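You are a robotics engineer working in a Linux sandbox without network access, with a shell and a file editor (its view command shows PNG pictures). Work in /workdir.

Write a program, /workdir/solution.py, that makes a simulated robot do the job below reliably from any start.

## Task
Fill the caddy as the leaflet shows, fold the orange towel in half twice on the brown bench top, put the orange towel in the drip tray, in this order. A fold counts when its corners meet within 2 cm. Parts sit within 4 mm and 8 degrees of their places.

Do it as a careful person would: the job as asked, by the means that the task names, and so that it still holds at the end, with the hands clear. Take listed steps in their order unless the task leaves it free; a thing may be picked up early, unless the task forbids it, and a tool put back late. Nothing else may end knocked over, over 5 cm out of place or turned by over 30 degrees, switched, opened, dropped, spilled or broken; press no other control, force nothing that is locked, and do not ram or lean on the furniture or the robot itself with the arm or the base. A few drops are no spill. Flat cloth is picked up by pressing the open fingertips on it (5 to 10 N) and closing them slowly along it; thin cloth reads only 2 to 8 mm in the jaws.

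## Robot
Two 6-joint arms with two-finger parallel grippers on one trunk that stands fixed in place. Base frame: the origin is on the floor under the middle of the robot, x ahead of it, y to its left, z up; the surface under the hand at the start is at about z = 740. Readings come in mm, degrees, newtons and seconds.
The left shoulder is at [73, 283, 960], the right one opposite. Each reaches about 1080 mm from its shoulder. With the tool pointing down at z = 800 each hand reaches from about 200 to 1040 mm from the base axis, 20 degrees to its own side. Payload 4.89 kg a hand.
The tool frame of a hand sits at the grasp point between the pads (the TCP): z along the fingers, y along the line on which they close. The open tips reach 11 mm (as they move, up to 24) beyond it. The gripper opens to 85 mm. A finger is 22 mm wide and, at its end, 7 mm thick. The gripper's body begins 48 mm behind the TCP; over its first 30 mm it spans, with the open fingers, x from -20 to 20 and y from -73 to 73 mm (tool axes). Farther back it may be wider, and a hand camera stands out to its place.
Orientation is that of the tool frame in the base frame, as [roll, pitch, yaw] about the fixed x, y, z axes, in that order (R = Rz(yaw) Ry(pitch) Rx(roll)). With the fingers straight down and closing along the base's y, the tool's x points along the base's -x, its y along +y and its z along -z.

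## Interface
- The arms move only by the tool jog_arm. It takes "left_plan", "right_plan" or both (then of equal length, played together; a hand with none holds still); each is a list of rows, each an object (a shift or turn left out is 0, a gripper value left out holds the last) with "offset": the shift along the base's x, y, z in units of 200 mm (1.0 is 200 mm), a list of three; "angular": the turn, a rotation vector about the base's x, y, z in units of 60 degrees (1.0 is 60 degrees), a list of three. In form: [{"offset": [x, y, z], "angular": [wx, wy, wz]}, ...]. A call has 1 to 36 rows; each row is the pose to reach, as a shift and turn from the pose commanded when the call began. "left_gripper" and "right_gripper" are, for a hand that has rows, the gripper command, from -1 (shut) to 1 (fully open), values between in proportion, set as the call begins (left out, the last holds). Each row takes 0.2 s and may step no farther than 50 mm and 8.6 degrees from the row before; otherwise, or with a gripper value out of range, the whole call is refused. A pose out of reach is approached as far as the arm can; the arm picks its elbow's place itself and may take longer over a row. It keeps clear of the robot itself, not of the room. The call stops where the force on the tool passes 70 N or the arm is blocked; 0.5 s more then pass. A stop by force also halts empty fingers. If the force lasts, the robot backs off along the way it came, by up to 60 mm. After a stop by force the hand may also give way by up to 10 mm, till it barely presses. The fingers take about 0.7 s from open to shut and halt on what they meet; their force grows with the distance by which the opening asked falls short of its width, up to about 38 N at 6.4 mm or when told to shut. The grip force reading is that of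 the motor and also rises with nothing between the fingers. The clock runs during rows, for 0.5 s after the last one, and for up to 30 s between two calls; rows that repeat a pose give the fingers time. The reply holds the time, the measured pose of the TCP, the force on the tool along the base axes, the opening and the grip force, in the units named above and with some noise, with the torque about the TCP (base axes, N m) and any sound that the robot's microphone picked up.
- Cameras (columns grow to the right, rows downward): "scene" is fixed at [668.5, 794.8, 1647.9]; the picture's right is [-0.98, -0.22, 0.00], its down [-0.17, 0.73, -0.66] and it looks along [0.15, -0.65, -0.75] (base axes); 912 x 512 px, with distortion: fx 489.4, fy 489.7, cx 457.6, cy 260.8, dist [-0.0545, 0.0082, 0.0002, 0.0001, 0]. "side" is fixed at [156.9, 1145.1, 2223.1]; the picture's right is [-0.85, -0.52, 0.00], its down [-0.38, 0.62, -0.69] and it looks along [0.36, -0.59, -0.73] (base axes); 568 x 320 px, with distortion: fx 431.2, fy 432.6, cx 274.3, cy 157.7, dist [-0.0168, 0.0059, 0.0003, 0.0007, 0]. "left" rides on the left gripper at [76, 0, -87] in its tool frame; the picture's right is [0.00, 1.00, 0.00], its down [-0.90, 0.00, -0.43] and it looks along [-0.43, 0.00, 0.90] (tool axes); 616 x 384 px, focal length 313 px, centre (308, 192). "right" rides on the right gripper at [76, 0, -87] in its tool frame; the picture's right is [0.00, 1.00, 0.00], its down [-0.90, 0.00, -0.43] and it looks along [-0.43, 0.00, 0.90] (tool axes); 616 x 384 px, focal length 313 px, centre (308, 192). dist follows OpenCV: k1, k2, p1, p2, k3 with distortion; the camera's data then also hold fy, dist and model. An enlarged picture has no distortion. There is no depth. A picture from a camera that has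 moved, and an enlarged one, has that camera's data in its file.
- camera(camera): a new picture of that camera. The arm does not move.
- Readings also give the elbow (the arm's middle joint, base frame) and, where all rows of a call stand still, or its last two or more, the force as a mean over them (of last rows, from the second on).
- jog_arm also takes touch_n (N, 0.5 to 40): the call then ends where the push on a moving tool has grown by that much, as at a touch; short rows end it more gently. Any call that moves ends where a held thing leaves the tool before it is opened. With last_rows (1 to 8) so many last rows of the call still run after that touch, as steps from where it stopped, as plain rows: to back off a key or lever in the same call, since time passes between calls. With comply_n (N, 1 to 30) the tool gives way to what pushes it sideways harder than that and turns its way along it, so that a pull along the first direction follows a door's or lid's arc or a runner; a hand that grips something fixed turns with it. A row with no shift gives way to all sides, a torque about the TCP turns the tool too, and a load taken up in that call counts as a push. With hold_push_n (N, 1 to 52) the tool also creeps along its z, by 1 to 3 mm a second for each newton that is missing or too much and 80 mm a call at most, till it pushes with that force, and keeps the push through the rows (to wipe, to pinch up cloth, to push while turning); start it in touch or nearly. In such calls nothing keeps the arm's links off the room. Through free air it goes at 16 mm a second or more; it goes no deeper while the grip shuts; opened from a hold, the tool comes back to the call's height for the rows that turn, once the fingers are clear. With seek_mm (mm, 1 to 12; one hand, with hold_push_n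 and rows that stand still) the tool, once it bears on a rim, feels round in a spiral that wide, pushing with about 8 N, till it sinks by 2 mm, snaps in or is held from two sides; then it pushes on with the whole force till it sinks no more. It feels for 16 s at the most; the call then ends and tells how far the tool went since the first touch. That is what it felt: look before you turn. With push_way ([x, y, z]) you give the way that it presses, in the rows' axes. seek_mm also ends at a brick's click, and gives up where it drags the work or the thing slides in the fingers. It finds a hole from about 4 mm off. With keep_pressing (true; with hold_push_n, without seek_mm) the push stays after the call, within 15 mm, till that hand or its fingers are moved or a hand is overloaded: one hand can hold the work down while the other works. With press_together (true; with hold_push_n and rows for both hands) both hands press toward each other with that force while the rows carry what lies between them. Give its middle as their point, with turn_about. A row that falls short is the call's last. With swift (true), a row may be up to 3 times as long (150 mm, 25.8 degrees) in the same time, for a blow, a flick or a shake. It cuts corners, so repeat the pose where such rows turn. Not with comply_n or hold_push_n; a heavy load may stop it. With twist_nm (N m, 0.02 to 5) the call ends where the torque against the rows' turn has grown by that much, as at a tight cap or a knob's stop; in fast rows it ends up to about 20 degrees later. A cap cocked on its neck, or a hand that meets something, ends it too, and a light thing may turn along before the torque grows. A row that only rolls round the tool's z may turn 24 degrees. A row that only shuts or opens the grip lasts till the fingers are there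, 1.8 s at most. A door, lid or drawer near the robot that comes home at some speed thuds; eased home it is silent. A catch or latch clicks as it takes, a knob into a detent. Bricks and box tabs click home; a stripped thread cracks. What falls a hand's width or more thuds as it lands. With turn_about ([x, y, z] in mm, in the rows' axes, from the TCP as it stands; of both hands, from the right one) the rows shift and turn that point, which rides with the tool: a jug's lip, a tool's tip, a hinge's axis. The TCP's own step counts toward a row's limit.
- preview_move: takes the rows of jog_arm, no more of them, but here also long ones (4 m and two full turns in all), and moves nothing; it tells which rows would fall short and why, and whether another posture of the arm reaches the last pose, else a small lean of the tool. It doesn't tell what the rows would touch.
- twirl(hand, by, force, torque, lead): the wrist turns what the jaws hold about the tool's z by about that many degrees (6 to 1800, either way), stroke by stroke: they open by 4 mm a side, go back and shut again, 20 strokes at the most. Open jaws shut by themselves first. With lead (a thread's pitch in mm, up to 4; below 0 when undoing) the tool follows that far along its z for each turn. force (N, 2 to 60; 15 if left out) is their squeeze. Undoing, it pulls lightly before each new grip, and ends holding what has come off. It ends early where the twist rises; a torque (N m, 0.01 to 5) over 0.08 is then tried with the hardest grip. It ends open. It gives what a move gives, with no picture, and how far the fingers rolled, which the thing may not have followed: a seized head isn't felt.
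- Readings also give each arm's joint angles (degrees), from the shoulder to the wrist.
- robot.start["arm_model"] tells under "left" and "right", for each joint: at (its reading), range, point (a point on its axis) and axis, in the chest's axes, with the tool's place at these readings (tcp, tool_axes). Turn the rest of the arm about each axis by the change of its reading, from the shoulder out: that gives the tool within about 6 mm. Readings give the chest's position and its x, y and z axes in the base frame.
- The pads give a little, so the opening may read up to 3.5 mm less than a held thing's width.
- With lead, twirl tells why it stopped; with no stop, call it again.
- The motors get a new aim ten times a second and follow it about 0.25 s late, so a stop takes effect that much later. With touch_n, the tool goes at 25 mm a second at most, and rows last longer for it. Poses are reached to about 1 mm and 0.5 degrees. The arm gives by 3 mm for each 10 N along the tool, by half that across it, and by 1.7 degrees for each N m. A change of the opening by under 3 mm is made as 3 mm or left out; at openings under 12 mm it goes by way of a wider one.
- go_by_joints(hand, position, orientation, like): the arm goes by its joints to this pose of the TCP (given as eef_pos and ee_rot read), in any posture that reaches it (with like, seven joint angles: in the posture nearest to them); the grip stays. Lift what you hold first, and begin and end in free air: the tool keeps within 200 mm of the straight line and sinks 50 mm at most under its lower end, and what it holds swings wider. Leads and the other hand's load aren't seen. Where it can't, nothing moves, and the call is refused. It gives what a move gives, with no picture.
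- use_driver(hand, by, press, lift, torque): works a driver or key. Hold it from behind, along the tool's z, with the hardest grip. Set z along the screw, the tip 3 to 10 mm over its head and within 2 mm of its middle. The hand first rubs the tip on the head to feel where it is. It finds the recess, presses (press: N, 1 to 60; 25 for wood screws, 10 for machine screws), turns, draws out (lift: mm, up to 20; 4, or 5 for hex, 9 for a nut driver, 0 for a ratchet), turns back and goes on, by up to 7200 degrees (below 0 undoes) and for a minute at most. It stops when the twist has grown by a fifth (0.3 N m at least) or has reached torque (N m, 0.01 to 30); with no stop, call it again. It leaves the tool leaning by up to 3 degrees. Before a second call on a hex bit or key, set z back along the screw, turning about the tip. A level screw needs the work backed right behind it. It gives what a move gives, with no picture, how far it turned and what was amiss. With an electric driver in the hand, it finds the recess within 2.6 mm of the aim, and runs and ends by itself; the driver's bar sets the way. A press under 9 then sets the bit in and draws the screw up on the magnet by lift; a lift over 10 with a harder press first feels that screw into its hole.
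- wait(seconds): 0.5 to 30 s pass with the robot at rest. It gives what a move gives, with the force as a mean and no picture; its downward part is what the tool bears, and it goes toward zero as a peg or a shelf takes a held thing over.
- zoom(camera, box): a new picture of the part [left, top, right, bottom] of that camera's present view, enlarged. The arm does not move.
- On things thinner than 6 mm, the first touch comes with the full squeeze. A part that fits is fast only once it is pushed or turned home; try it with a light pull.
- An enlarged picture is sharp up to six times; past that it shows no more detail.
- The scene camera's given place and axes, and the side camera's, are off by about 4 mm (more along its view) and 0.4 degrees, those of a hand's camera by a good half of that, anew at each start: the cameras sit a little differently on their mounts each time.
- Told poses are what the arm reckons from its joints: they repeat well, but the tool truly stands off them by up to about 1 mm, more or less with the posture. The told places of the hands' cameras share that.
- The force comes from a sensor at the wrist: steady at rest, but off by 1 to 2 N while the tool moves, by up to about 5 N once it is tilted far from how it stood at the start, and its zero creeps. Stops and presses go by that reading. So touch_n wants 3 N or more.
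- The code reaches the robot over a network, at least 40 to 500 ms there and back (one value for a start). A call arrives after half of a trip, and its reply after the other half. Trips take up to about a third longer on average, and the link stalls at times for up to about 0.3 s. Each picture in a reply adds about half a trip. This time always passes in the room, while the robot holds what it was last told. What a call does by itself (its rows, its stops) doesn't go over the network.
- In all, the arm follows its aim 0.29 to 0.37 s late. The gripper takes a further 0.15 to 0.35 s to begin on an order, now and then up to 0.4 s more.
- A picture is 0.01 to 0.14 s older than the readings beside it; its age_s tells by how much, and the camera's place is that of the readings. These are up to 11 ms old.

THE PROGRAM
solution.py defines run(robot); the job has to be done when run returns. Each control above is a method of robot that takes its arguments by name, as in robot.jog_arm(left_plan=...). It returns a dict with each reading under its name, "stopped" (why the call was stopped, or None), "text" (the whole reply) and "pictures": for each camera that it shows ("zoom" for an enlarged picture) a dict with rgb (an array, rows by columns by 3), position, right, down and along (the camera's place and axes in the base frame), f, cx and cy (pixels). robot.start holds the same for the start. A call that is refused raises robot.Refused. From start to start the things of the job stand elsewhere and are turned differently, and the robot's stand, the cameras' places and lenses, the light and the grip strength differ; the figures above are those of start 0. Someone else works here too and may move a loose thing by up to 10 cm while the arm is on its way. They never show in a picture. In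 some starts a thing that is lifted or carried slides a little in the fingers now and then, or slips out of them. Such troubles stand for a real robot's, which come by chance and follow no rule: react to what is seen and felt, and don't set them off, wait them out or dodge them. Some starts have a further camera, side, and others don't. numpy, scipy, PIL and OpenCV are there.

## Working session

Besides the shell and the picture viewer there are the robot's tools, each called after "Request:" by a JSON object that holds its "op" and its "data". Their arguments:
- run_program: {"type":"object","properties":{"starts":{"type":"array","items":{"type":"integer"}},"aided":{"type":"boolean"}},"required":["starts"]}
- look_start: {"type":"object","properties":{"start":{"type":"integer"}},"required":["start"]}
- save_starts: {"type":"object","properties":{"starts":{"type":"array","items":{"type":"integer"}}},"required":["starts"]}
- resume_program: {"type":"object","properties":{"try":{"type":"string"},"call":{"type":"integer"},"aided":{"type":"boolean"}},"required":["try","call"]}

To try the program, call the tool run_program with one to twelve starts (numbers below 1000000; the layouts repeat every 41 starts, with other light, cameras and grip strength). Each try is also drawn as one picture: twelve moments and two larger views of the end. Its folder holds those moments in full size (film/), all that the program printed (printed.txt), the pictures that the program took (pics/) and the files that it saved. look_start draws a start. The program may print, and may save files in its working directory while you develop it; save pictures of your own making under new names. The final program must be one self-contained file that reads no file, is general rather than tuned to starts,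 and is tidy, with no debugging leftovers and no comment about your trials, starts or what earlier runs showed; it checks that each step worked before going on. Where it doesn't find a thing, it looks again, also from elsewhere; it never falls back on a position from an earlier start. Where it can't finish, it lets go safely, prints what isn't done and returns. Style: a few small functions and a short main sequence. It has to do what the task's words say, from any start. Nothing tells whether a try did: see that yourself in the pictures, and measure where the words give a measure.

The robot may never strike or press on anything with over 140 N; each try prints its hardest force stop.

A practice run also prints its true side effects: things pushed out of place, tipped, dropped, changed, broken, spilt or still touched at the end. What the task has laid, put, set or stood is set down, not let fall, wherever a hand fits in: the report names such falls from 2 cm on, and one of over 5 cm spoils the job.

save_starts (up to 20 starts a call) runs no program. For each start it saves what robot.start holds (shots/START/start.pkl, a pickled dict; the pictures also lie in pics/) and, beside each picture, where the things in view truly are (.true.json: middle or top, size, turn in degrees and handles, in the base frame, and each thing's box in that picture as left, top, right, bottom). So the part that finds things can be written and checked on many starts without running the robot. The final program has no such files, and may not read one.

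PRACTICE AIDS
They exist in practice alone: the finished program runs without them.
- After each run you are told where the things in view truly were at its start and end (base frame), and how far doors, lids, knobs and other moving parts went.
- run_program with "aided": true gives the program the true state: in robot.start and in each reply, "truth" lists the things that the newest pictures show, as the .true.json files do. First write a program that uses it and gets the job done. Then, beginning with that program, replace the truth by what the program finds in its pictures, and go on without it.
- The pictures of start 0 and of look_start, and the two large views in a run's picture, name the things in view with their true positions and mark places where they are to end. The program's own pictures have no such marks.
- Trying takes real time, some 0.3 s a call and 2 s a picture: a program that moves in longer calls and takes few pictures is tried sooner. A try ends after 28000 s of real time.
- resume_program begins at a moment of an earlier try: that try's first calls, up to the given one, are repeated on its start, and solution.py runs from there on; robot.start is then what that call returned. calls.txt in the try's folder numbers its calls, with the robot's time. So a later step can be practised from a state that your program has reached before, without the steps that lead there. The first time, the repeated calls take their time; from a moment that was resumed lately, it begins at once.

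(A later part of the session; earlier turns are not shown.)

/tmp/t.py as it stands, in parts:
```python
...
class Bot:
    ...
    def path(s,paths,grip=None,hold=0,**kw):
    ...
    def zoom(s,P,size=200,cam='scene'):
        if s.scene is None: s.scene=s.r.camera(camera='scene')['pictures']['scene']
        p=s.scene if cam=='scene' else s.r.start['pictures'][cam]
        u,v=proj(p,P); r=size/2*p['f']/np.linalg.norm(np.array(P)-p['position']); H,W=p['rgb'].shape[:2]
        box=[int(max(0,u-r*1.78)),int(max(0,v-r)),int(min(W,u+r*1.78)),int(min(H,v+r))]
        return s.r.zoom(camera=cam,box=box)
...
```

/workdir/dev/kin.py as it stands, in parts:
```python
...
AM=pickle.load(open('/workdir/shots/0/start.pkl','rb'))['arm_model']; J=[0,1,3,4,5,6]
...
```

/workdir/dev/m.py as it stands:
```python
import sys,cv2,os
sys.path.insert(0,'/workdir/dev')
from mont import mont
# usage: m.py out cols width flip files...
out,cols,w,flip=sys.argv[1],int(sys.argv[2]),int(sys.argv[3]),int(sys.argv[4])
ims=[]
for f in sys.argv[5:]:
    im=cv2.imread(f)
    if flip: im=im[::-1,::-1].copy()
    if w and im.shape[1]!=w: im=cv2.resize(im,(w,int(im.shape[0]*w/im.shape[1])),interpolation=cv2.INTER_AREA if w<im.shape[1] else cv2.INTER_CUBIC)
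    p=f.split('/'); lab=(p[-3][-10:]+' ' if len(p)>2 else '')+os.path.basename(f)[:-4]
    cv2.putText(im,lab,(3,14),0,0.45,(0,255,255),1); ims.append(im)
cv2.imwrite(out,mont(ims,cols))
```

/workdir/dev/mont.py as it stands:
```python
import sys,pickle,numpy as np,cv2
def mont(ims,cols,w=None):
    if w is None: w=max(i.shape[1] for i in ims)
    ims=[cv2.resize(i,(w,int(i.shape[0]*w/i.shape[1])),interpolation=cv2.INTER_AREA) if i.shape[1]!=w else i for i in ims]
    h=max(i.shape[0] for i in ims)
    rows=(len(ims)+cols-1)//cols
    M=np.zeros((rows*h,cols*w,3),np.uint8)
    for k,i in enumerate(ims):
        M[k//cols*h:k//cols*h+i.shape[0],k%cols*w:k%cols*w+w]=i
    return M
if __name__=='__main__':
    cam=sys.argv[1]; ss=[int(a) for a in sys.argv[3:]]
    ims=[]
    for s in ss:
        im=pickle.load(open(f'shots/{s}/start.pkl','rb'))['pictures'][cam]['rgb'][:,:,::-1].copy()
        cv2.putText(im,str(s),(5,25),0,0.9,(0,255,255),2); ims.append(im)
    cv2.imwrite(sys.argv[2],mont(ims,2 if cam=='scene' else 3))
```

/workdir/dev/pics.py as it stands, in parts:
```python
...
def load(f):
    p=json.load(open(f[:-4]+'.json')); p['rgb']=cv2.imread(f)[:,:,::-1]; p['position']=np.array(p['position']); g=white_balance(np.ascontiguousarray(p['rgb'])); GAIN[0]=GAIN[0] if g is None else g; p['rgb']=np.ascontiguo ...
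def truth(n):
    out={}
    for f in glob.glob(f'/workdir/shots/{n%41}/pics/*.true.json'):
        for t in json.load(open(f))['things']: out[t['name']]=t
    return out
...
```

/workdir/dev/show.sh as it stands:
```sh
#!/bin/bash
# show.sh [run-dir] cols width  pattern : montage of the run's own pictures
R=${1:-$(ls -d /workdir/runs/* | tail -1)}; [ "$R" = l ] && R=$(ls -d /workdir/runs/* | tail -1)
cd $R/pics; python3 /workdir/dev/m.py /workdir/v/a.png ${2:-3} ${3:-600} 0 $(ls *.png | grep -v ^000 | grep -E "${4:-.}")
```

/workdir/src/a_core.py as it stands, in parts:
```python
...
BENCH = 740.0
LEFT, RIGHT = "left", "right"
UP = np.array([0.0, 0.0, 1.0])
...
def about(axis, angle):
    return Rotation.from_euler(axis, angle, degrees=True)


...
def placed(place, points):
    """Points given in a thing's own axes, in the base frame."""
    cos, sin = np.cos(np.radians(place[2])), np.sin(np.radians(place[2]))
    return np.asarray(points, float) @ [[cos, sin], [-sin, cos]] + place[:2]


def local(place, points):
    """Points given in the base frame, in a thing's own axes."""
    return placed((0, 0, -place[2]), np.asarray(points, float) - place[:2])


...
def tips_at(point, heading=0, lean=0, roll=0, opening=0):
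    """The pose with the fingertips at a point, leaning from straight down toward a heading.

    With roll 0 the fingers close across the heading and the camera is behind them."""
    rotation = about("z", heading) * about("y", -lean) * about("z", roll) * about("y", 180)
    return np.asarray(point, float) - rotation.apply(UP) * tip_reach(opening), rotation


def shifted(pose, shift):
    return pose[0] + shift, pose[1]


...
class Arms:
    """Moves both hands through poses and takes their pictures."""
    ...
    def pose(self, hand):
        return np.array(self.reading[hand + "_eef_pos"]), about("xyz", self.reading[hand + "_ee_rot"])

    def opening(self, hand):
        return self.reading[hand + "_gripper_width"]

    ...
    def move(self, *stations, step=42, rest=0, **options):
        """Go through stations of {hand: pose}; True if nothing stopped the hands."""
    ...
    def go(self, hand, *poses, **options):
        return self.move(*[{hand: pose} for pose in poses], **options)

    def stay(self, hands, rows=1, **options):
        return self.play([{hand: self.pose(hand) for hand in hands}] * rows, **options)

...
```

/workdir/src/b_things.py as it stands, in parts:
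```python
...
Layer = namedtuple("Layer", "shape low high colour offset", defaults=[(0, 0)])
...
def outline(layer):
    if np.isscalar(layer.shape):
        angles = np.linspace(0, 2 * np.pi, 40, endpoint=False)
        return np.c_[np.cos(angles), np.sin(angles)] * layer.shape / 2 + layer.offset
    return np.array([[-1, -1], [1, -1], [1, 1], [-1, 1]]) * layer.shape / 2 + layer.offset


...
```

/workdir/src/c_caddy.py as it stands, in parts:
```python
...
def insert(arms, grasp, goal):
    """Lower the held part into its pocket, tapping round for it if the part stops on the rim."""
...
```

View /workdir/v/a.png

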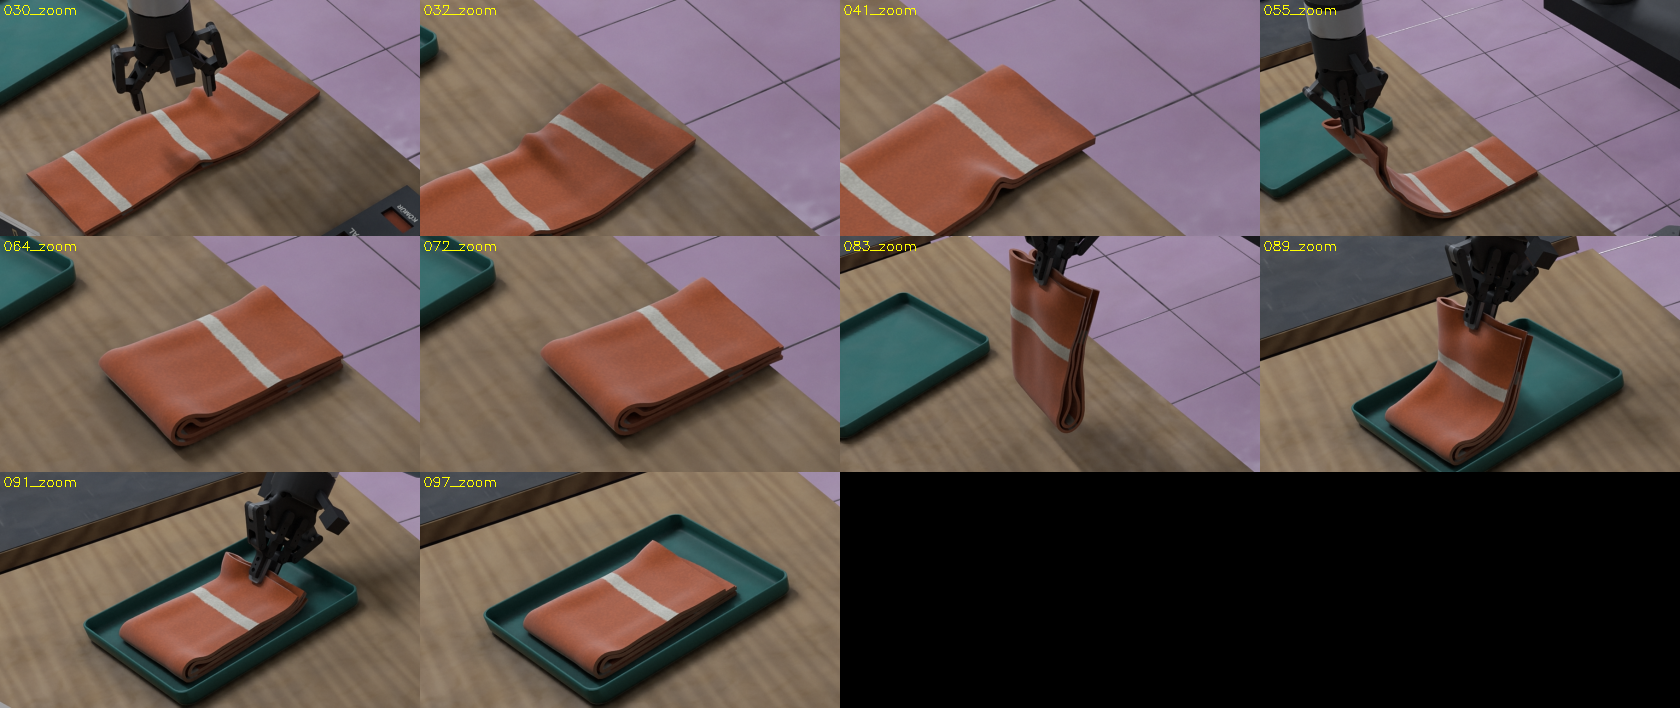

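```bash
cd /workdir; cp solution.py dev/solution_caddy_only.py
cat > dev/cloth0.py <<'EOF'
def LOG(*a): print(*[_f(x) for x in a])
def _f(v):
    if isinstance(v,(tuple,list,np.ndarray)): return '['+' '.join(_f(x) for x in v)+']'
    if isinstance(v,(float,np.floating)): return f'{v:.2f}' if abs(v)<1 else f'{v:.0f}' if abs(v)>20 else f'{v:.1f}'
    return str(v)
def DEBUG(arms):
    r=arms.reading
    for ln in r['text'].split('\n'):
        if 'as much as was asked' not in ln and not any(ln.startswith(k) for k in('time','left_','right_','chest','left joints','right joints')): LOG('    #',r['time'],ln[:160])
SC={}
def Z(arms,P,size=200):
    if 'p' not in SC: SC['p']=arms.robot.camera(camera='scene')['pictures']['scene']
    p=SC['p']; d=np.array(P,float)-p['position']; z=d@p['along']; u,v=p['cx']+p['f']*(d@p['right'])/z,p['cy']+p['f']*(d@p['down'])/z
    r=size/2*p['f']/np.linalg.norm(d); H,W=p['rgb'].shape[:2]
    return arms.robot.zoom(camera='scene',box=[int(max(0,u-r*1.78)),int(max(0,v-r)),int(min(W,u+r*1.78)),int(min(H,v+r))])
def spread(C): return round(max(np.linalg.norm((a-c)[:2]) for a in C for c in C),1)
def T(arms,tag,zoom=None):
    r=Z(arms,*zoom) if zoom else arms.robot.camera(camera='scene')
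    for t in r['truth']:
        if t['name']=='drip tray': SC['tray']=t
    for t in r['truth']:
        if 'towel' in t['name']:
            C=np.array(t['own_corners']); print(tag,C.astype(int).tolist(),'top',t['top_z'],'spread',spread(C),t.get('lies_open')); return C
BOTH=[LEFT,RIGHT]
def pair(M,phi,s,lean=0,opening=0):
    out={}
    for h,k in((LEFT,1),(RIGHT,-1)):
        out[h]=tips_at([*placed((*M[:2],phi),(0,k*s)),M[2]],phi,lean,-90*k,opening)
    return out
def flatten(arms):
    C=T(arms,'start')
    arms.move(pair((750,0,880),0,200),grip=10)
    P={RIGHT:C[0]+[25,25,6],LEFT:C[3]+[25,-25,6]}
    arms.move({h:tips_at(P[h],0,0,r,10) for h,r in((LEFT,-90),(RIGHT,90))},rest=1)
    arms.stay(BOTH,8,hold_push_n=4)
    arms.move({LEFT:shifted(arms.pose(LEFT),[-15,0,0]),RIGHT:shifted(arms.pose(RIGHT),[-35,0,0])},step=5,hold_push_n=4)
    arms.move({h:shifted(arms.pose(h),UP*50) for h in BOTH})
    return T(arms,'flat')
def fold1(arms,C,xe=770,ye=-10,pre=4,keys=((250,150,30),(250,105,30),(110,85,30),(0,12,35))):
    A,B=(C[0]+C[1])/2,(C[2]+C[3])/2; M=(A+B)/2-[pre,0,0]; s=np.linalg.norm(B-A)/2-16; phi=np.degrees(np.arctan2(A[0]-B[0],B[1]-A[1]))
    arms.move(pair(M+UP*60,phi,s),grip=42); arms.move(pair(M+UP*6,phi,s,0,42),rest=1)
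    arms.stay(BOTH,8,hold_push_n=7); arms.stay(BOTH,4,grip=0,hold_push_n=7); LOG('pinch',arms.opening(LEFT),arms.opening(RIGHT))
    K=[pair((xe-d,ye,BENCH+z),0,s,-l) for d,z,l in keys]
    arms.move(pair((*M[:2],890),phi,s),*K[:2],step=22,rest=2)
    arms.move(*K[2:],step=22)
    arms.stay(BOTH,3,grip=20)
    arms.move({h:shifted(arms.pose(h),[25,0,60]) for h in BOTH},step=15)
    return T(arms,'fold1',([660,-10,750],300))
EOF
cat > dev/x1.py <<'EOF'
def run(robot):
    arms=Arms(robot)
    C=flatten(arms); C=fold1(arms,C,xe=700,keys=((180,150,30),(180,105,30),(100,85,30),(0,12,35)))
    arms.move({LEFT:tips_at((600,450,1000)),RIGHT:tips_at((560,-200,900),0,30,-45)},grip=66)
    C=T(arms,'strip')
    for roll in (-90,90):
        rows=[tips_at((590,-200,747),0,82,roll)]+[tips_at((590,-10-190*np.cos(a),747+140*np.sin(a)),0,82,roll+np.degrees(a)) for a in np.linspace(0,np.pi,7)[1:]]
        p0,R0=arms.pose(RIGHT)
        r=robot.preview_move(right_plan=[dict(offset=list((p-p0)/200),angular=list((R*R0.inv()).as_rotvec(degrees=True)/60)) for p,R in rows])
        print(roll,r['text'][:600])
EOF
cat src/a_core.py dev/cloth0.py dev/x1.py > solution.py
```

```text
(no output)
```

Request:
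{"op": "run_program", "data": {"starts": [12], "aided": true}}

```text
start 12: the program ran to its end; ended at 37 s after 21 calls; force stops 0; side effects: none; picture: runs/038_start12/film.png
truly, at the start (base frame, mm): mains filter middle [935.0, 248.0, 767.0], turned -50.0 degrees; grease tub middle [850.0, 507.0, 759.0], turned -89.0 degrees; blanking cap middle [845.0, 281.0, 750.0], turned -83.0 degrees; door catch middle [937.0, 321.0, 754.0], turned -82.0 degrees; sealed bearing middle [843.0, 349.0, 747.0], turned -67.0 degrees; thermostat middle [1050.0, 487.0, 755.0], turned -91.0 degrees; tape reel middle [989.0, 395.0, 748.0], turned -101.0 degrees; motor brush middle [840.0, 449.0, 754.0], turned -99.0 degrees; orange towel middle [805.0, -15.0, 744.0], its own corners [[671.0, -225.0, 743.0], [944.0, -225.0, 743.0], [953.0, 192.0, 743.0], [657.0, 194.0, 744.0]], 99% lying open; brown bench top top [960.0, 0.0, 740.0], turned -90.0 degrees; drip top [898.0, -391.0, 744.0], turned -77.0 degrees; spares caddy middle [710.0, 370.0, 748.0], turned -90.0 degrees; drip tray middle [898.0, -391.0, 752.0], turned -77.0 degrees
truly, at the end (base frame, mm): mains filter middle [935.0, 248.0, 767.0], turned -50.0 degrees; grease tub middle [850.0, 507.0, 759.0], turned -89.0 degrees; blanking cap middle [845.0, 281.0, 750.0], turned -83.0 degrees; door catch middle [937.0, 321.0, 754.0], turned -82.0 degrees; sealed bearing middle [843.0, 349.0, 747.0], turned -67.0 degrees; thermostat middle [1050.0, 487.0, 755.0], turned -91.0 degrees; tape reel middle [989.0, 395.0, 748.0], turned -101.0 degrees; motor brush middle [840.0, 449.0, 754.0], turned -99.0 degrees; orange towel middle [634.0, -9.0, 745.0], its own corners [[569.0, -216.0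, 745.0], [569.0, -217.0, 740.0], [568.0, 199.0, 743.0], [571.0, 200.0, 749.0]], 52% lying open; brown bench top top [960.0, 0.0, 740.0], turned -90.0 degrees; drip top [898.0, -391.0, 744.0], turned -77.0 degrees; spares caddy middle [710.0, 370.0, 748.0], turned -90.0 degrees; drip tray middle [898.0, -391.0, 752.0], turned -77.0 degrees
start [[671, -225, 743], [944, -225, 743], [953, 192, 743], [657, 194, 744]] top 769.0 spread 507.9 0.99
flat [[638, -224, 743], [937, -226, 743], [942, 192, 743], [643, 194, 744]] top 746.0 spread 515.2 1.0
pinch 4.8 4.5
fold1 [[569, -216, 745], [569, -217, 740], [568, 199, 743], [571, 200, 749]] top 753.0 spread 417.0 0.52
strip [[569, -216, 745], [569, -217, 740], [568, 199, 743], [571, 200, 749]] top 753.0 spread 417.0 0.52
-90 right hand would fall short: row 1, 2 (row 1: joint 4 at its end (1 is at the shoulder); short by 15.0 mm and 6.0 degrees; another posture of the arm reaches the last pose)
90 right hand would fall short: row 1, 2, 3, 4, 5 (row 1: joint 4 at its end (1 is at the shoulder); short by 11.0 mm and 8.0 degrees; another posture of the arm reaches the last pose)
```

```bash
cd /workdir; cat dev/kin.py | head -60; grep -c . runs/038_start12/calls.txt; tail -8 runs/038_start12/calls.txt
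cat > dev/x1.py <<'EOF'
def run(robot):
    arms=Arms(robot)
    for hd,lean in ((-10,82),(-20,82),(-30,82),(0,70),(-15,75)):
      for roll in (-90,90):
        P0=tips_at((545,-200,747),hd,lean,roll)
        rows=[P0,tips_at((590,-200,747),hd,lean,roll)]+[tips_at((590,-10-190*np.cos(a),747+140*np.sin(a)),hd*np.cos(a),lean,roll-np.degrees(a)) for a in np.linspace(0,np.pi,7)[1:]]
        p0,R0=arms.pose(RIGHT)
        r=robot.preview_move(right_plan=[dict(offset=list((p-p0)/200),angular=list((R*R0.inv()).as_rotvec(degrees=True)/60)) for p,R in rows])
        print(hd,lean,roll,r['text'][:170])
    print(robot.start['right_joint angles'])
EOF
cat src/a_core.py dev/cloth0.py dev/x1.py > solution.py
```

```text
import numpy as np,pickle
from scipy.spatial.transform import Rotation as Rot
from scipy.optimize import least_squares
AM=pickle.load(open('/workdir/shots/0/start.pkl','rb'))['arm_model']; J=[0,1,3,4,5,6]
def fk(h,q):
    m=AM[h]; R=np.eye(3); t=np.zeros(3); pts=[]; axs=[]
    for k,j in enumerate(J):
        a=np.array(m['axis'][j]); p=np.array(m['point'][j])+[0,0,960]
        pts.append(R@p+t); axs.append(R@a)
        r=Rot.from_rotvec(a/np.linalg.norm(a)*(q[k]-m['at'][j]),degrees=True).as_matrix()
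        t=R@(p-r@p)+t; R=R@r
    return R@(np.array(m['tcp'])+[0,0,960])+t,R@np.array(m['tool_axes']).T,pts,axs
def home(h): return np.array([AM[h]['at'][j] for j in J])
def ik(h,p,R,q0=None):
    q0=guess(h,p,R) if q0 is None else q0; rg=np.array([AM[h]['range'][j] for j in J])
    def f(q):
        P,M,_,_=fk(h,q); return np.r_[P-p,3*Rot.from_matrix(M@R.as_matrix().T).as_rotvec(degrees=True)]
    r=least_squares(f,np.clip(q0,rg[:,0]+.01,rg[:,1]-.01),bounds=(rg[:,0],rg[:,1])); return r.x,np.linalg.norm(r.fun)
def caps(h,q):
    P,M,p,a=fk(h,q); n=p[1]-p[0]; n/=np.linalg.norm(n)
    w1=p[3]; w2=p[4]; w3=p[5]; d23=(w3-w2)/np.linalg.norm(w3-w2); z=M[:,2]
    return dict(upper=(p[1],p[2]+n*131,55),fore=(p[2],p[3],42),w1=(w1-n*30,w2,42),w2=(w2-d23*50,w3,42),w3=(w3-z*50,P-z*80,42),cam=(P+M@[76,0,-87],P+M@[76,0,-100],22))
def segd(a,b,c,d):
    t=np.linspace(0,1,15)[:,None]; return np.min(np.linalg.norm((a+(b-a)*t)[:,None]-(c+(d-c)*t)[None],axis=2))
def clear(ql,qr):
    A,B=caps('left',ql),caps('right',qr)
    return min((round(segd(a[0],a[1],b[0],b[1])-a[2]-b[2]),k,l) for k,a in A.items() for l,b in B.items())
def check(poses,tag=''):
    q={h:ik(h,*poses[h]) for h in poses}
    print(tag,*[f"{h[0]} {np.round(q[h][0]).astype(int).tolist()} err {q[h][1]:.0f}" for h in q],clear(q['left'][0],q['right'][0]) if len(q)==2 else '')

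def guess(h,p,R):
    q=home(h).copy(); x=R.apply([-1,0,0]); y=R.apply([0,1,0]); yaw=np.degrees(np.arctan2(x[1]-y[0],x[0]+y[1]))
    q[5]=((q[0]+yaw if h=='left' else 17-yaw)+180)%360-180
    return q
21
14 29.6 s jog_arm
15 31.3 s jog_arm
16 31.4 s camera
17 31.6 s zoom
18 36.4 s jog_arm
19 36.5 s camera
20 36.6 s preview_move
21 36.7 s preview_move
```

Request:
{"op": "resume_program", "data": {"try": "038_start12", "call": 19, "aided": true}}

```text
start 12: the program ran to its end; ended at 37 s after 10 calls; force stops 0; side effects: none; picture: runs/039_start12/film.png
truly, at the start (base frame, mm): mains filter middle [935.0, 248.0, 767.0], turned -50.0 degrees; grease tub middle [850.0, 507.0, 759.0], turned -89.0 degrees; blanking cap middle [845.0, 281.0, 750.0], turned -83.0 degrees; door catch middle [937.0, 321.0, 754.0], turned -82.0 degrees; sealed bearing middle [843.0, 349.0, 747.0], turned -67.0 degrees; thermostat middle [1050.0, 487.0, 755.0], turned -91.0 degrees; tape reel middle [989.0, 395.0, 748.0], turned -101.0 degrees; motor brush middle [840.0, 449.0, 754.0], turned -99.0 degrees; orange towel middle [805.0, -15.0, 744.0], its own corners [[671.0, -225.0, 743.0], [944.0, -225.0, 743.0], [953.0, 192.0, 743.0], [657.0, 194.0, 744.0]], 99% lying open; brown bench top top [960.0, 0.0, 740.0], turned -90.0 degrees; drip top [898.0, -391.0, 744.0], turned -77.0 degrees; spares caddy middle [710.0, 370.0, 748.0], turned -90.0 degrees; drip tray middle [898.0, -391.0, 752.0], turned -77.0 degrees
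truly, at the end (base frame, mm): mains filter middle [935.0, 248.0, 767.0], turned -50.0 degrees; grease tub middle [850.0, 507.0, 759.0], turned -89.0 degrees; blanking cap middle [845.0, 281.0, 750.0], turned -83.0 degrees; door catch middle [937.0, 321.0, 754.0], turned -82.0 degrees; sealed bearing middle [843.0, 349.0, 747.0], turned -67.0 degrees; thermostat middle [1050.0, 487.0, 755.0], turned -91.0 degrees; tape reel middle [989.0, 395.0, 748.0], turned -101.0 degrees; motor brush middle [840.0, 449.0, 754.0], turned -99.0 degrees; orange towel middle [634.0, -9.0, 745.0], its own corners [[569.0, -216.0, 745.0], [569.0, -217.0, 740.0], [568.0, 199.0, 743.0], [571.0, 200.0, 749.0]], 52% lying open; brown bench top top [960.0, 0.0, 740.0], turned -90.0 degrees; drip top [898.0, -391.0, 744.0], turned -77.0 degrees; spares caddy middle [710.0, 370.0, 748.0], turned -90.0 degrees; drip tray middle [898.0, -391.0, 752.0], turned -77.0 degrees
-10 82 -90 right hand would fall short: row 1, 5, 6, 7 (row 1: joint 4 at its end (1 is at the shoulder); short by 10.0 mm and 4.0 degrees; another posture of the arm reaches the la
-10 82 90 right hand would fall short: row 1 (row 1: joint 4 at its end (1 is at the shoulder); short by 5.0 mm and 3.0 degrees; another posture of the arm reaches the last pose)
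-20 82 -90 right hand would fall short: row 5, 6, 7 (row 5: joint 6 at its end (1 is at the shoulder); short by 29.0 mm and 12.0 degrees; another posture of the arm reaches the last
-20 82 90 every row is in reach
-30 82 -90 right hand would fall short: row 5, 6, 7, 8 (row 5: joint 6 at its end (1 is at the shoulder); short by 37.0 mm and 14.0 degrees; another posture of the arm reaches the l
-30 82 90 every row is in reach
0 70 -90 right hand would fall short: row 5, 6, 7 (row 5: joint 6 at its end (1 is at the shoulder); short by 56.0 mm and 19.0 degrees; another posture of the arm reaches the last
0 70 90 every row is in reach
-15 75 -90 right hand would fall short: row 5, 6, 7 (row 5: joint 6 at its end (1 is at the shoulder); short by 49.0 mm and 17.0 degrees; another posture of the arm reaches the last
-15 75 90 every row is in reach
[12.8, 8.9, 0.0, 130.9, 169.4, 96.5, 56.1]
```

```bash
cd /workdir; cat >> dev/cloth0.py <<'EOF'
def face(arms,P,hd,lean,roll,W=60,h=RIGHT):
    P=np.array(P,float); u=about('z',hd).apply([1,0,0])
    arms.go(h,tips_at(P-u*50+UP*100,hd,35,roll),tips_at(P-u*40,hd,lean,roll),grip=W)
    arms.go(h,tips_at(P,hd,lean,roll),step=10,rest=1)
    arms.stay([h],1,grip=0); LOG('grip',arms.opening(h),arms.reading[h+'_contact_force'])
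def book(arms,C,inset=25,H=140,hd=-15,lean=82,zend=766,dx=0,dy=0,show=True,rollf=lambda f:f):
    P=np.array([590,C[:2,1].mean()+inset,745.]); face(arms,P,hd,lean,90)
    E=np.array([590+dx+C[2:,0].mean()-C[:2,0].mean(),C[2:,1].mean()-inset+dy,zend])
    def pose(f):
        a=np.pi*f; return tips_at(P+(E-P)*(1-np.cos(a))/2+UP*H*np.sin(a),hd*np.cos(np.pi*rollf(f)),lean,90-180*rollf(f))
    for f0,f1 in(((0,.3),(.3,.55),(.55,.8),(.8,1)) if show else [(0,1)]):
        arms.go(RIGHT,*[pose(f) for f in np.linspace(f0,f1,int((f1-f0)*32))[1:]]); T(arms,f'f{f1}',([640,0,800],400) if show else None)
    arms.stay([RIGHT],3,grip=18); arms.go(RIGHT,shifted(arms.pose(RIGHT),arms.pose(RIGHT)[1].apply([0,0,-45])),step=10)
    arms.go(RIGHT,tips_at((540,0,900),0,30,-45))
    return T(arms,'fold2',([640,100,750],240))
EOF
cat > dev/x1.py <<'EOF'
def run(robot):
    arms=Arms(robot)
    C=T(arms,'strip'); book(arms,C)
EOF
cat src/a_core.py dev/cloth0.py dev/x1.py > solution.py
```

```text
(no output)
```

Request:
{"op": "resume_program", "data": {"try": "038_start12", "call": 19, "aided": true}}

```text
start 12: the program ran to its end; ended at 62 s after 17 calls; force stops 0; side effects: none; picture: runs/040_start12/film.png
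truly, at the start (base frame, mm): mains filter middle [935.0, 248.0, 767.0], turned -50.0 degrees; grease tub middle [850.0, 507.0, 759.0], turned -89.0 degrees; blanking cap middle [845.0, 281.0, 750.0], turned -83.0 degrees; door catch middle [937.0, 321.0, 754.0], turned -82.0 degrees; sealed bearing middle [843.0, 349.0, 747.0], turned -67.0 degrees; thermostat middle [1050.0, 487.0, 755.0], turned -91.0 degrees; tape reel middle [989.0, 395.0, 748.0], turned -101.0 degrees; motor brush middle [840.0, 449.0, 754.0], turned -99.0 degrees; orange towel middle [805.0, -15.0, 744.0], its own corners [[671.0, -225.0, 743.0], [944.0, -225.0, 743.0], [953.0, 192.0, 743.0], [657.0, 194.0, 744.0]], 99% lying open; brown bench top top [960.0, 0.0, 740.0], turned -90.0 degrees; drip top [898.0, -391.0, 744.0], turned -77.0 degrees; spares caddy middle [710.0, 370.0, 748.0], turned -90.0 degrees; drip tray middle [898.0, -391.0, 752.0], turned -77.0 degrees
truly, at the end (base frame, mm): mains filter middle [935.0, 248.0, 767.0], turned -50.0 degrees; grease tub middle [850.0, 507.0, 759.0], turned -89.0 degrees; blanking cap middle [845.0, 281.0, 750.0], turned -83.0 degrees; door catch middle [937.0, 321.0, 754.0], turned -82.0 degrees; sealed bearing middle [843.0, 349.0, 747.0], turned -67.0 degrees; thermostat middle [1050.0, 487.0, 755.0], turned -91.0 degrees; tape reel middle [989.0, 395.0, 748.0], turned -101.0 degrees; motor brush middle [840.0, 449.0, 754.0], turned -99.0 degrees; orange towel middle [605.0, 145.0, 760.0], its own corners [[531.0, 68.0, 743.0], [535.0, 76.0, 752.0], [554.0, 202.0, 733.0], [555.0, 202.0, 741.0]], 17% lying open; brown bench top top [960.0, 0.0, 740.0], turned -90.0 degrees; drip top [898.0, -391.0, 744.0], turned -77.0 degrees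; spares caddy middle [710.0, 370.0, 748.0], turned -90.0 degrees
strip [[569, -216, 745], [569, -217, 740], [568, 199, 743], [571, 200, 749]] top 753.0 spread 417.0 0.52
grip 6.4 [-19.3 -0.30 -7.3]
f0.3 [[586, -133, 843], [586, -124, 840], [565, 196, 742], [569, 197, 749]] top 890.0 spread 330.4 0.38
f0.55 [[581, 23, 865], [578, 28, 871], [565, 196, 742], [569, 197, 749]] top 930.0 spread 174.4 0.23
f0.8 [[579, 159, 827], [577, 158, 835], [565, 197, 742], [569, 198, 749]] top 876.0 spread 40.8 0.16
f1 [[580, 198, 768], [579, 194, 772], [567, 206, 740], [571, 207, 746]] top 805.0 spread 17.0 0.19
fold2 [[531, 68, 743], [535, 76, 752], [554, 202, 733], [555, 202, 741]] top 797.0 spread 136.1 0.17
```

```bash
cd /workdir; dev/show.sh l 3 500 zoom
```

```text
(no output)
```

View /workdir/v/a.png

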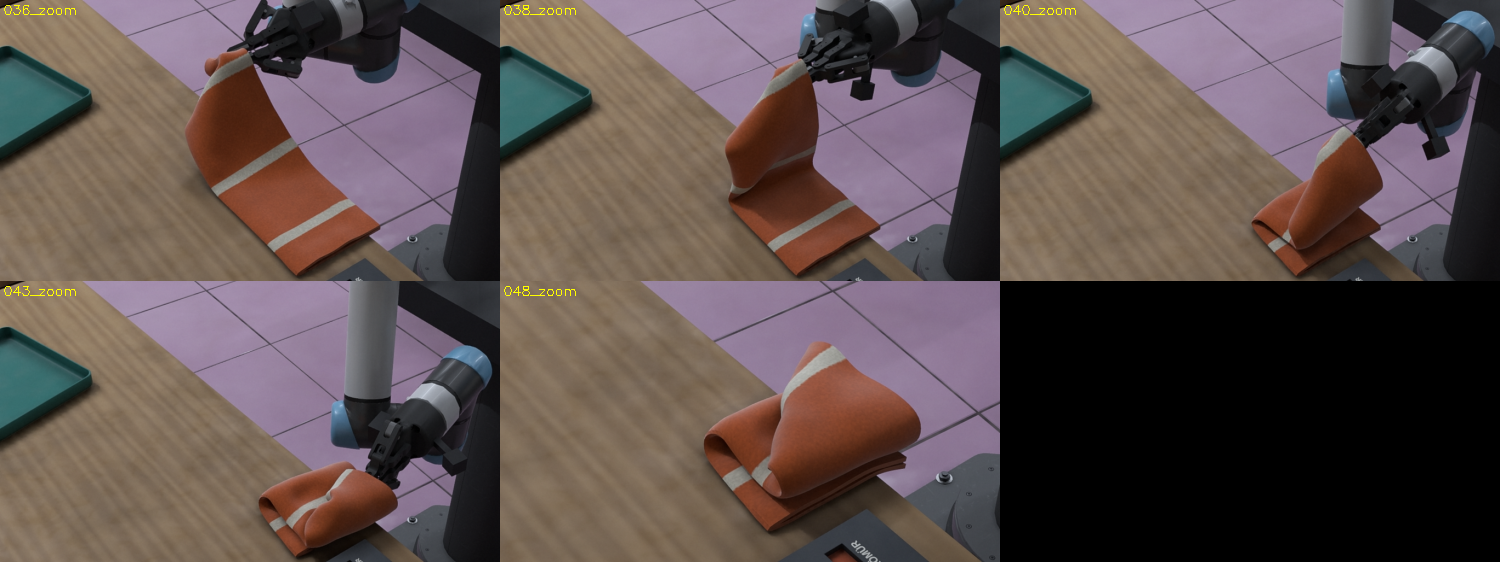

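```bash
cd /workdir; sed -i 's/face(arms,P,hd,lean,90)/face(arms,P,hd,lean,-90)/; s/lean,90-180\*rollf(f))/lean,-90+180*rollf(f))/' dev/cloth0.py; cat src/a_core.py dev/cloth0.py dev/x1.py > solution.py
```

```text
(no output)
```

Request:
{"op": "resume_program", "data": {"try": "038_start12", "call": 19, "aided": true}}

```text
start 12: the program ran to its end; ended at 62 s after 17 calls; force stops 1, the hardest at 70 N; side effects: none; picture: runs/041_start12/film.png
truly, at the start (base frame, mm): mains filter middle [935.0, 248.0, 767.0], turned -50.0 degrees; grease tub middle [850.0, 507.0, 759.0], turned -89.0 degrees; blanking cap middle [845.0, 281.0, 750.0], turned -83.0 degrees; door catch middle [937.0, 321.0, 754.0], turned -82.0 degrees; sealed bearing middle [843.0, 349.0, 747.0], turned -67.0 degrees; thermostat middle [1050.0, 487.0, 755.0], turned -91.0 degrees; tape reel middle [989.0, 395.0, 748.0], turned -101.0 degrees; motor brush middle [840.0, 449.0, 754.0], turned -99.0 degrees; orange towel middle [805.0, -15.0, 744.0], its own corners [[671.0, -225.0, 743.0], [944.0, -225.0, 743.0], [953.0, 192.0, 743.0], [657.0, 194.0, 744.0]], 99% lying open; brown bench top top [960.0, 0.0, 740.0], turned -90.0 degrees; drip top [898.0, -391.0, 744.0], turned -77.0 degrees; spares caddy middle [710.0, 370.0, 748.0], turned -90.0 degrees; drip tray middle [898.0, -391.0, 752.0], turned -77.0 degrees
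truly, at the end (base frame, mm): mains filter middle [935.0, 248.0, 767.0], turned -50.0 degrees; grease tub middle [850.0, 507.0, 759.0], turned -89.0 degrees; blanking cap middle [845.0, 281.0, 750.0], turned -83.0 degrees; door catch middle [937.0, 321.0, 754.0], turned -82.0 degrees; sealed bearing middle [843.0, 349.0, 747.0], turned -67.0 degrees; thermostat middle [1050.0, 487.0, 755.0], turned -91.0 degrees; tape reel middle [989.0, 395.0, 748.0], turned -101.0 degrees; motor brush middle [840.0, 449.0, 754.0], turned -99.0 degrees; orange towel middle [626.0, 95.0, 754.0], its own corners [[568.0, 192.0, 754.0], [569.0, 196.0, 760.0], [569.0, 200.0, 743.0], [571.0, 201.0, 749.0]], 26% lying open; brown bench top top [960.0, 0.0, 740.0], turned -90.0 degrees; drip top [898.0, -391.0, 744.0], turned -77.0 degrees; spares caddy middle [710.0, 370.0, 748.0], turned -90.0 degrees
strip [[569, -216, 745], [569, -217, 740], [568, 199, 743], [571, 200, 749]] top 753.0 spread 417.0 0.52
grip 6.4 [-18.9 -1.4 -6.9]
    # 45 stops so far: 1, the hardest at 70 N
    # 45 stopped in row 3 (right hand): the force on the tool passed its limit at 70 N (the readings are from after the stop); the commanded pose is now the measured one
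f0.3 [[570, -216, 753], [569, -216, 747], [568, 199, 743], [571, 200, 749]] top 756.0 spread 416.0 0.52
    # 49 stops so far: 1, the hardest at 70 N
f0.55 [[583, 24, 918], [585, 17, 923], [568, 200, 743], [572, 201, 750]] top 923.0 spread 184.5 0.29
    # 51 stops so far: 1, the hardest at 70 N
f0.8 [[580, 157, 861], [586, 157, 872], [568, 200, 744], [572, 201, 750]] top 872.0 spread 46.6 0.26
    # 53 stops so far: 1, the hardest at 70 N
f1 [[576, 194, 767], [579, 202, 778], [568, 200, 744], [572, 201, 749]] top 780.0 spread 11.2 0.25
    # 55 stops so far: 1, the hardest at 70 N
    # 57 stops so far: 1, the hardest at 70 N
    # 62 stops so far: 1, the hardest at 70 N
fold2 [[568, 192, 754], [569, 196, 760], [569, 200, 743], [571, 201, 749]] top 781.0 spread 9.5 0.26
```

```bash
cd /workdir; dev/show.sh l 3 500 zoom
```

```text
(no output)
```

View /workdir/v/a.png

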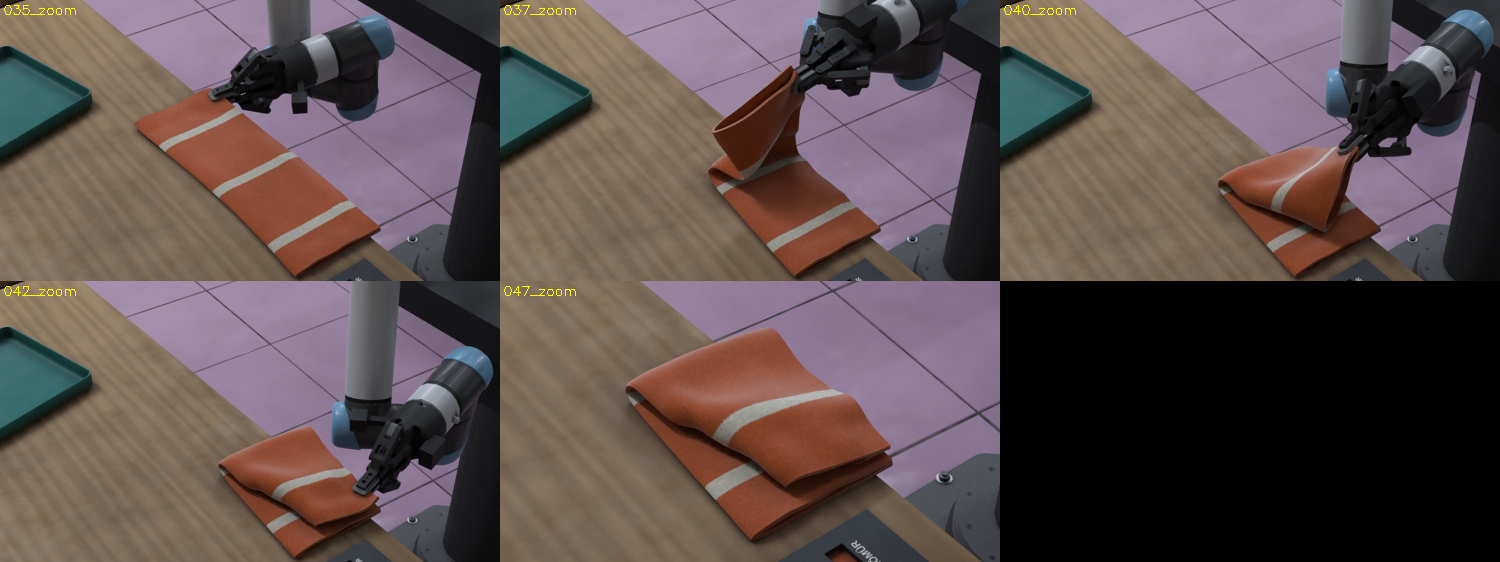

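```bash
cd /workdir; cat > /tmp/a.py <<'EOF'
import sys; sys.path.insert(0,'dev')
from pics import *
from kin import *
print([AM['right']['range'][j] for j in J])
rows=[]
for n in range(30):
    t=truth(n); tr=t['drip tray']; pl=np.array([*tr['centre'][:2],tr['yaw']+90]); o=placed(pl,outline(Layer((290,230),0,0,0)))
    def dist(p): return np.linalg.norm(np.maximum(np.abs(local(pl,p))-[145,115],0))
    b=t.get('brown bench top',{})
    print(n,pl,'ymax %.0f xmin %.0f'%(o[:,1].max(),o[:,0].min()),'d %.0f %.0f'%(dist([713,-10]),dist([805,-40])),b.get('top',b.get('centre')),b.get('size'),t['orange towel']['centre'],t['spares caddy']['centre'])
def inplane(hand,pose):
    fingers = pose[1].apply(UP)
    wrist = pose[0] - 242 * fingers - [60, 420 if hand == LEFT else -420, 960]
    out = wrist * [1, 1, 0] / np.hypot(*wrist[:2])
    link = np.cross(fingers, np.cross(UP, out))
    in_plane = out * np.sqrt(max(wrist[:2] @ wrist[:2] - 134 ** 2, 0)) + UP * wrist[2]
    return np.linalg.norm(in_plane - 100 * link / np.linalg.norm(link))
for P,hd,l in (((545,-200,747),-10,82),((545,-200,747),-20,82),((590,-200,747),0,82),((545,-200,747),0,70),((540,-90,747),0,82),((690,-400,775),0,68),((650,-400,790),0,68),((690,-400,775),25,68),((690,-400,775),-25,68)):
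    print(P,hd,l,inplane(RIGHT,tips_at(P,hd,l,-90)))
EOF
python3 /tmp/a.py
```

```text
[[-170.0, 170.0], [-95.0, 112.0], [2.0, 164.0], [-66.0, 273.0], [-170.0, 170.0], [-175.0, 175.0]]
0 [ 861. -369.    1.] ymax -251 xmin 714 d 247 215 [960.0, 0.0, 740.0] [1380.0, 730.0] [805.0, -15.0, 744.0] [710.0, 370.0, 748.0]Traceback (most recent call last):
  File "/tmp/a.py", line 7, in <module>
    t=truth(n); tr=t['drip tray']; pl=np.array([*tr['centre'][:2],tr['yaw']+90]); o=placed(pl,outline(Layer((290,230),0,0,0)))
                   ~^^^^^^^^^^^^^
KeyError: 'drip tray'
```

```bash
cd /workdir; sed -i "s/    t=truth(n); tr=t\['drip tray'\];/    t=truth(n)\n    if 'drip tray' not in t: print(n,'no tray'); continue\n    tr=t['drip tray'];/; s/,t\['orange towel'\]\['centre'\],t\['spares caddy'\]\['centre'\])/)/" /tmp/a.py; python3 /tmp/a.py
```

```text
[[-170.0, 170.0], [-95.0, 112.0], [2.0, 164.0], [-66.0, 273.0], [-170.0, 170.0], [-175.0, 175.0]]
0 [ 861. -369.    1.] ymax -251 xmin 714 d 247 215 [960.0, 0.0, 740.0] [1380.0, 730.0]
1 no tray
2 [ 850. -425.   21.] ymax -266 xmin 673 d 322 261 [960.0, 0.0, 740.0] [1380.0, 730.0]
3 [ 890. -392.  -22.] ymax -231 xmin 712 d 237 191 [960.0, 0.0, 740.0] [1380.0, 730.0]
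4 no tray
5 no tray
6 [ 768. -381.   -6.] ymax -251 xmin 612 d 248 228 [960.0, 0.0, 740.0] [1380.0, 730.0]
7 no tray
8 [ 796. -415.   -7.] ymax -283 xmin 638 d 277 258 [960.0, 0.0, 740.0] [1380.0, 730.0]
9 no tray
10 [ 780. -415.  -14.] ymax -268 xmin 611 d 262 255 [960.0, 0.0, 740.0] [1380.0, 730.0]
11 no tray
12 [ 898. -391.   13.] ymax -246 xmin 731 d 298 248 [960.0, 0.0, 740.0] [1380.0, 730.0]
13 no tray
14 no tray
15 [ 814. -416.    2.] ymax -296 xmin 665 d 294 261 [960.0, 0.0, 740.0] [1380.0, 730.0]
16 no tray
17 no tray
18 no tray
19 no tray
20 no tray
21 no tray
22 no tray
23 no tray
24 no tray
25 no tray
26 no tray
27 [ 896. -377.   -6.] ymax -247 xmin 740 d 243 211 [960.0, 0.0, 740.0] [1380.0, 730.0]
28 no tray
29 no tray
(545, -200, 747) -10 82 401.5219468987077
(545, -200, 747) -20 82 419.9283485074301
(590, -200, 747) 0 82 407.11718854518097
(545, -200, 747) 0 70 326.1210333504928
(540, -90, 747) 0 82 441.07569276971134
(690, -400, 775) 0 68 368.2651030187618
(650, -400, 790) 0 68 323.481009448274
(690, -400, 775) 25 68 389.35765906621447
(690, -400, 775) -25 68 395.62950165999877
```

```bash
cd /workdir; python3 dev/m.py v/a.png 4 420 0 $(for n in 1 4 5 7 9 11 13 14 16 17 18 19 20 21 22 23; do echo shots/$n/pics/000_scene.png; done); grep -l "drip tray" shots/*/pics/*.true.json | tr '\n' ' '
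```

```text
shots/0/pics/000_left.true.json shots/0/pics/000_right.true.json shots/0/pics/000_scene.true.json shots/0/pics/000_side.true.json shots/10/pics/000_left.true.json shots/10/pics/000_right.true.json shots/10/pics/000_scene.true.json shots/10/pics/000_side.true.json shots/12/pics/000_left.true.json shots/12/pics/000_right.true.json shots/12/pics/000_scene.true.json shots/12/pics/000_side.true.json shots/15/pics/000_left.true.json shots/15/pics/000_right.true.json shots/15/pics/000_scene.true.json shots/15/pics/000_side.true.json shots/2/pics/000_left.true.json shots/2/pics/000_right.true.json shots/2/pics/000_scene.true.json shots/2/pics/000_side.true.json shots/27/pics/000_left.true.json shots/27/pics/000_right.true.json shots/27/pics/000_scene.true.json shots/27/pics/000_side.true.json shots/3/pics/000_left.true.json shots/3/pics/000_right.true.json shots/3/pics/000_scene.true.json shots/3/pics/000_side.true.json shots/6/pics/000_left.true.json shots/6/pics/000_right.true.json shots/6/pics/000_scene.true.json shots/6/pics/000_side.true.json shots/8/pics/000_left.true.json shots/8/pics/000_right.true.json shots/8/pics/000_scene.true.json shots/8/pics/000_side.true.json 
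```

View /workdir/v/a.png

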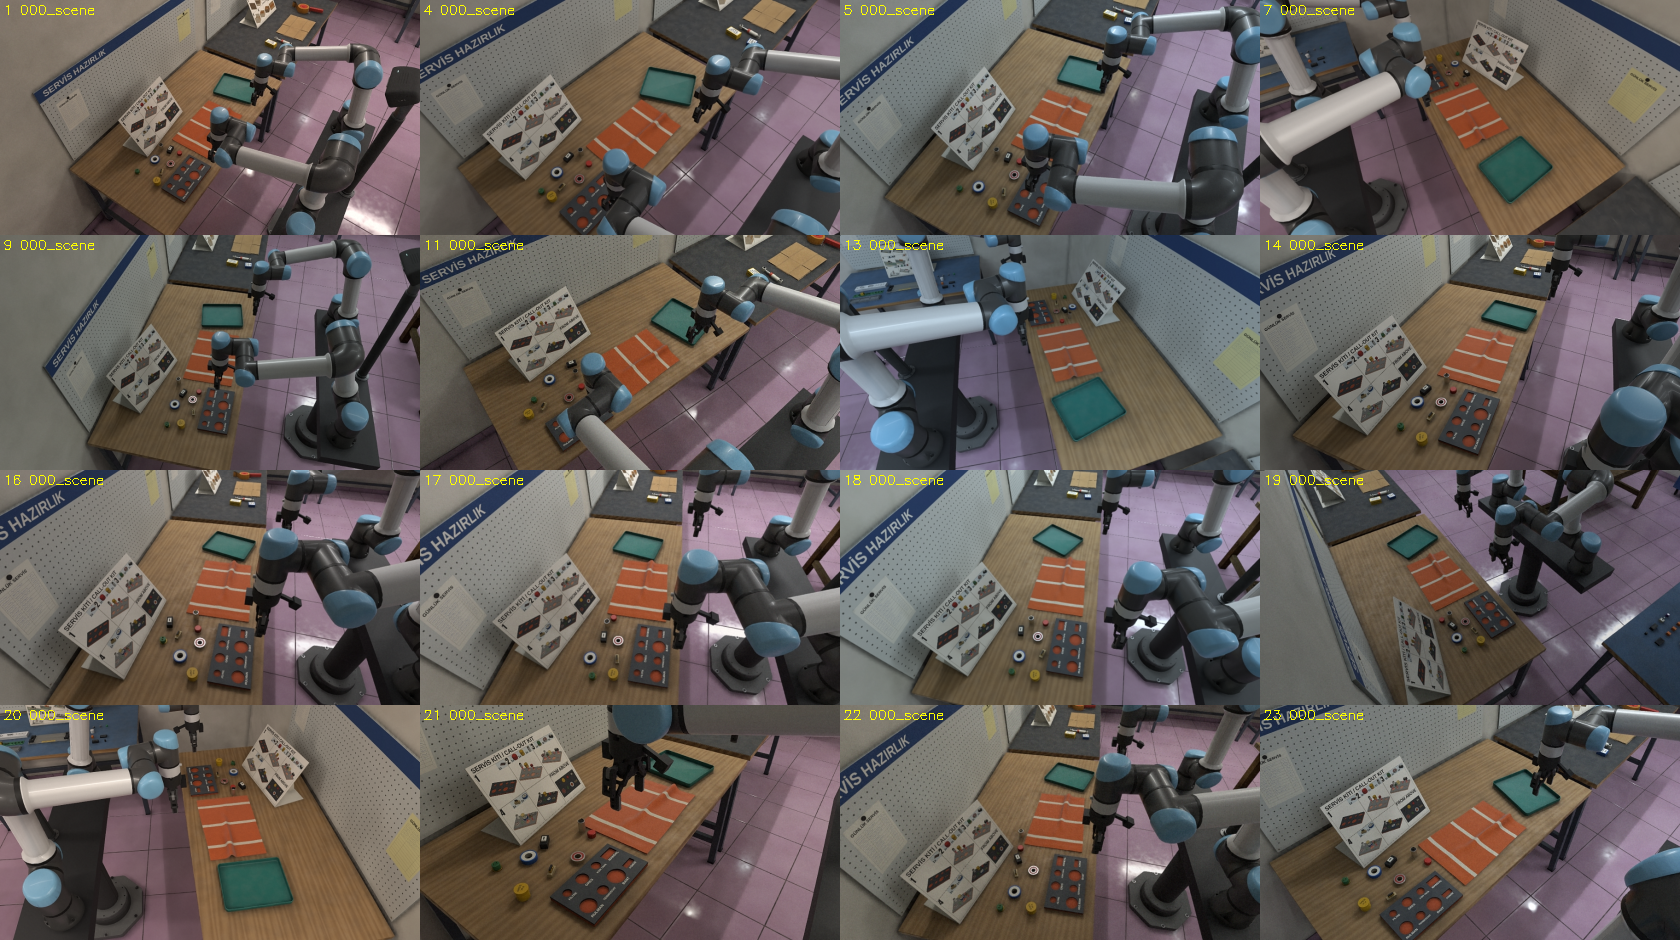

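```bash
cd /workdir; cat > /tmp/a.py <<'EOF'
import sys; sys.path.insert(0,'dev')
from pics import *
for n in range(30):
    t=truth(n); tr=t['drip top']; pl=np.array([*tr['top'][:2],tr['yaw']+90]); o=placed(pl,outline(Layer((290,230),0,0,0)))
    def dist(p): return np.linalg.norm(np.maximum(np.abs(local(pl,p))-[145,115],0))
    b=t.get('brown bench top',{})
    print(n,pl,'ymax %.0f xmin %.0f'%(o[:,1].max(),o[:,0].min()),'d %.0f %.0f'%(dist([713,-10]),dist([805,-40])),b.get('top',b.get('centre'))==[960,0,740], t['orange towel']['own_corners'][0])
EOF
python3 /tmp/a.py
```

```text
Traceback (most recent call last):
  File "/tmp/a.py", line 4, in <module>
    t=truth(n); tr=t['drip top']; pl=np.array([*tr['top'][:2],tr['yaw']+90]); o=placed(pl,outline(Layer((290,230),0,0,0)))
                   ~^^^^^^^^^^^^
KeyError: 'drip top'
```

```bash
cd /workdir; python3 -c "
import json
for n in (0,1):
  d=json.load(open(f'shots/{n}/pics/000_scene.true.json'))
  print([ (t['name'],t.get('centre'),t.get('yaw')) for t in d['things'] if 'drip' in t['name'] or 'tray' in t['name'] or 'top' in t['name']], [t['name'] for t in d['things']])
"
```

```text
[('brown bench top', None, -90.0), ('drip', None, -89.0), ('drip tray', [861.0, -369.0, 752.0], -89.0)] ['mains filter', 'grease tub', 'blanking cap', 'door catch', 'sealed bearing', 'thermostat', 'tape reel', 'motor brush', 'orange towel', 'brown bench top', 'drip', 'spares caddy', 'drip tray']
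[('brown bench top', None, -90.0), ('drip', None, -81.0)] ['mains filter', 'grease tub', 'blanking cap', 'door catch', 'sealed bearing', 'thermostat', 'tape reel', 'motor brush', 'orange towel', 'brown bench top', 'drip', 'spares caddy']
```

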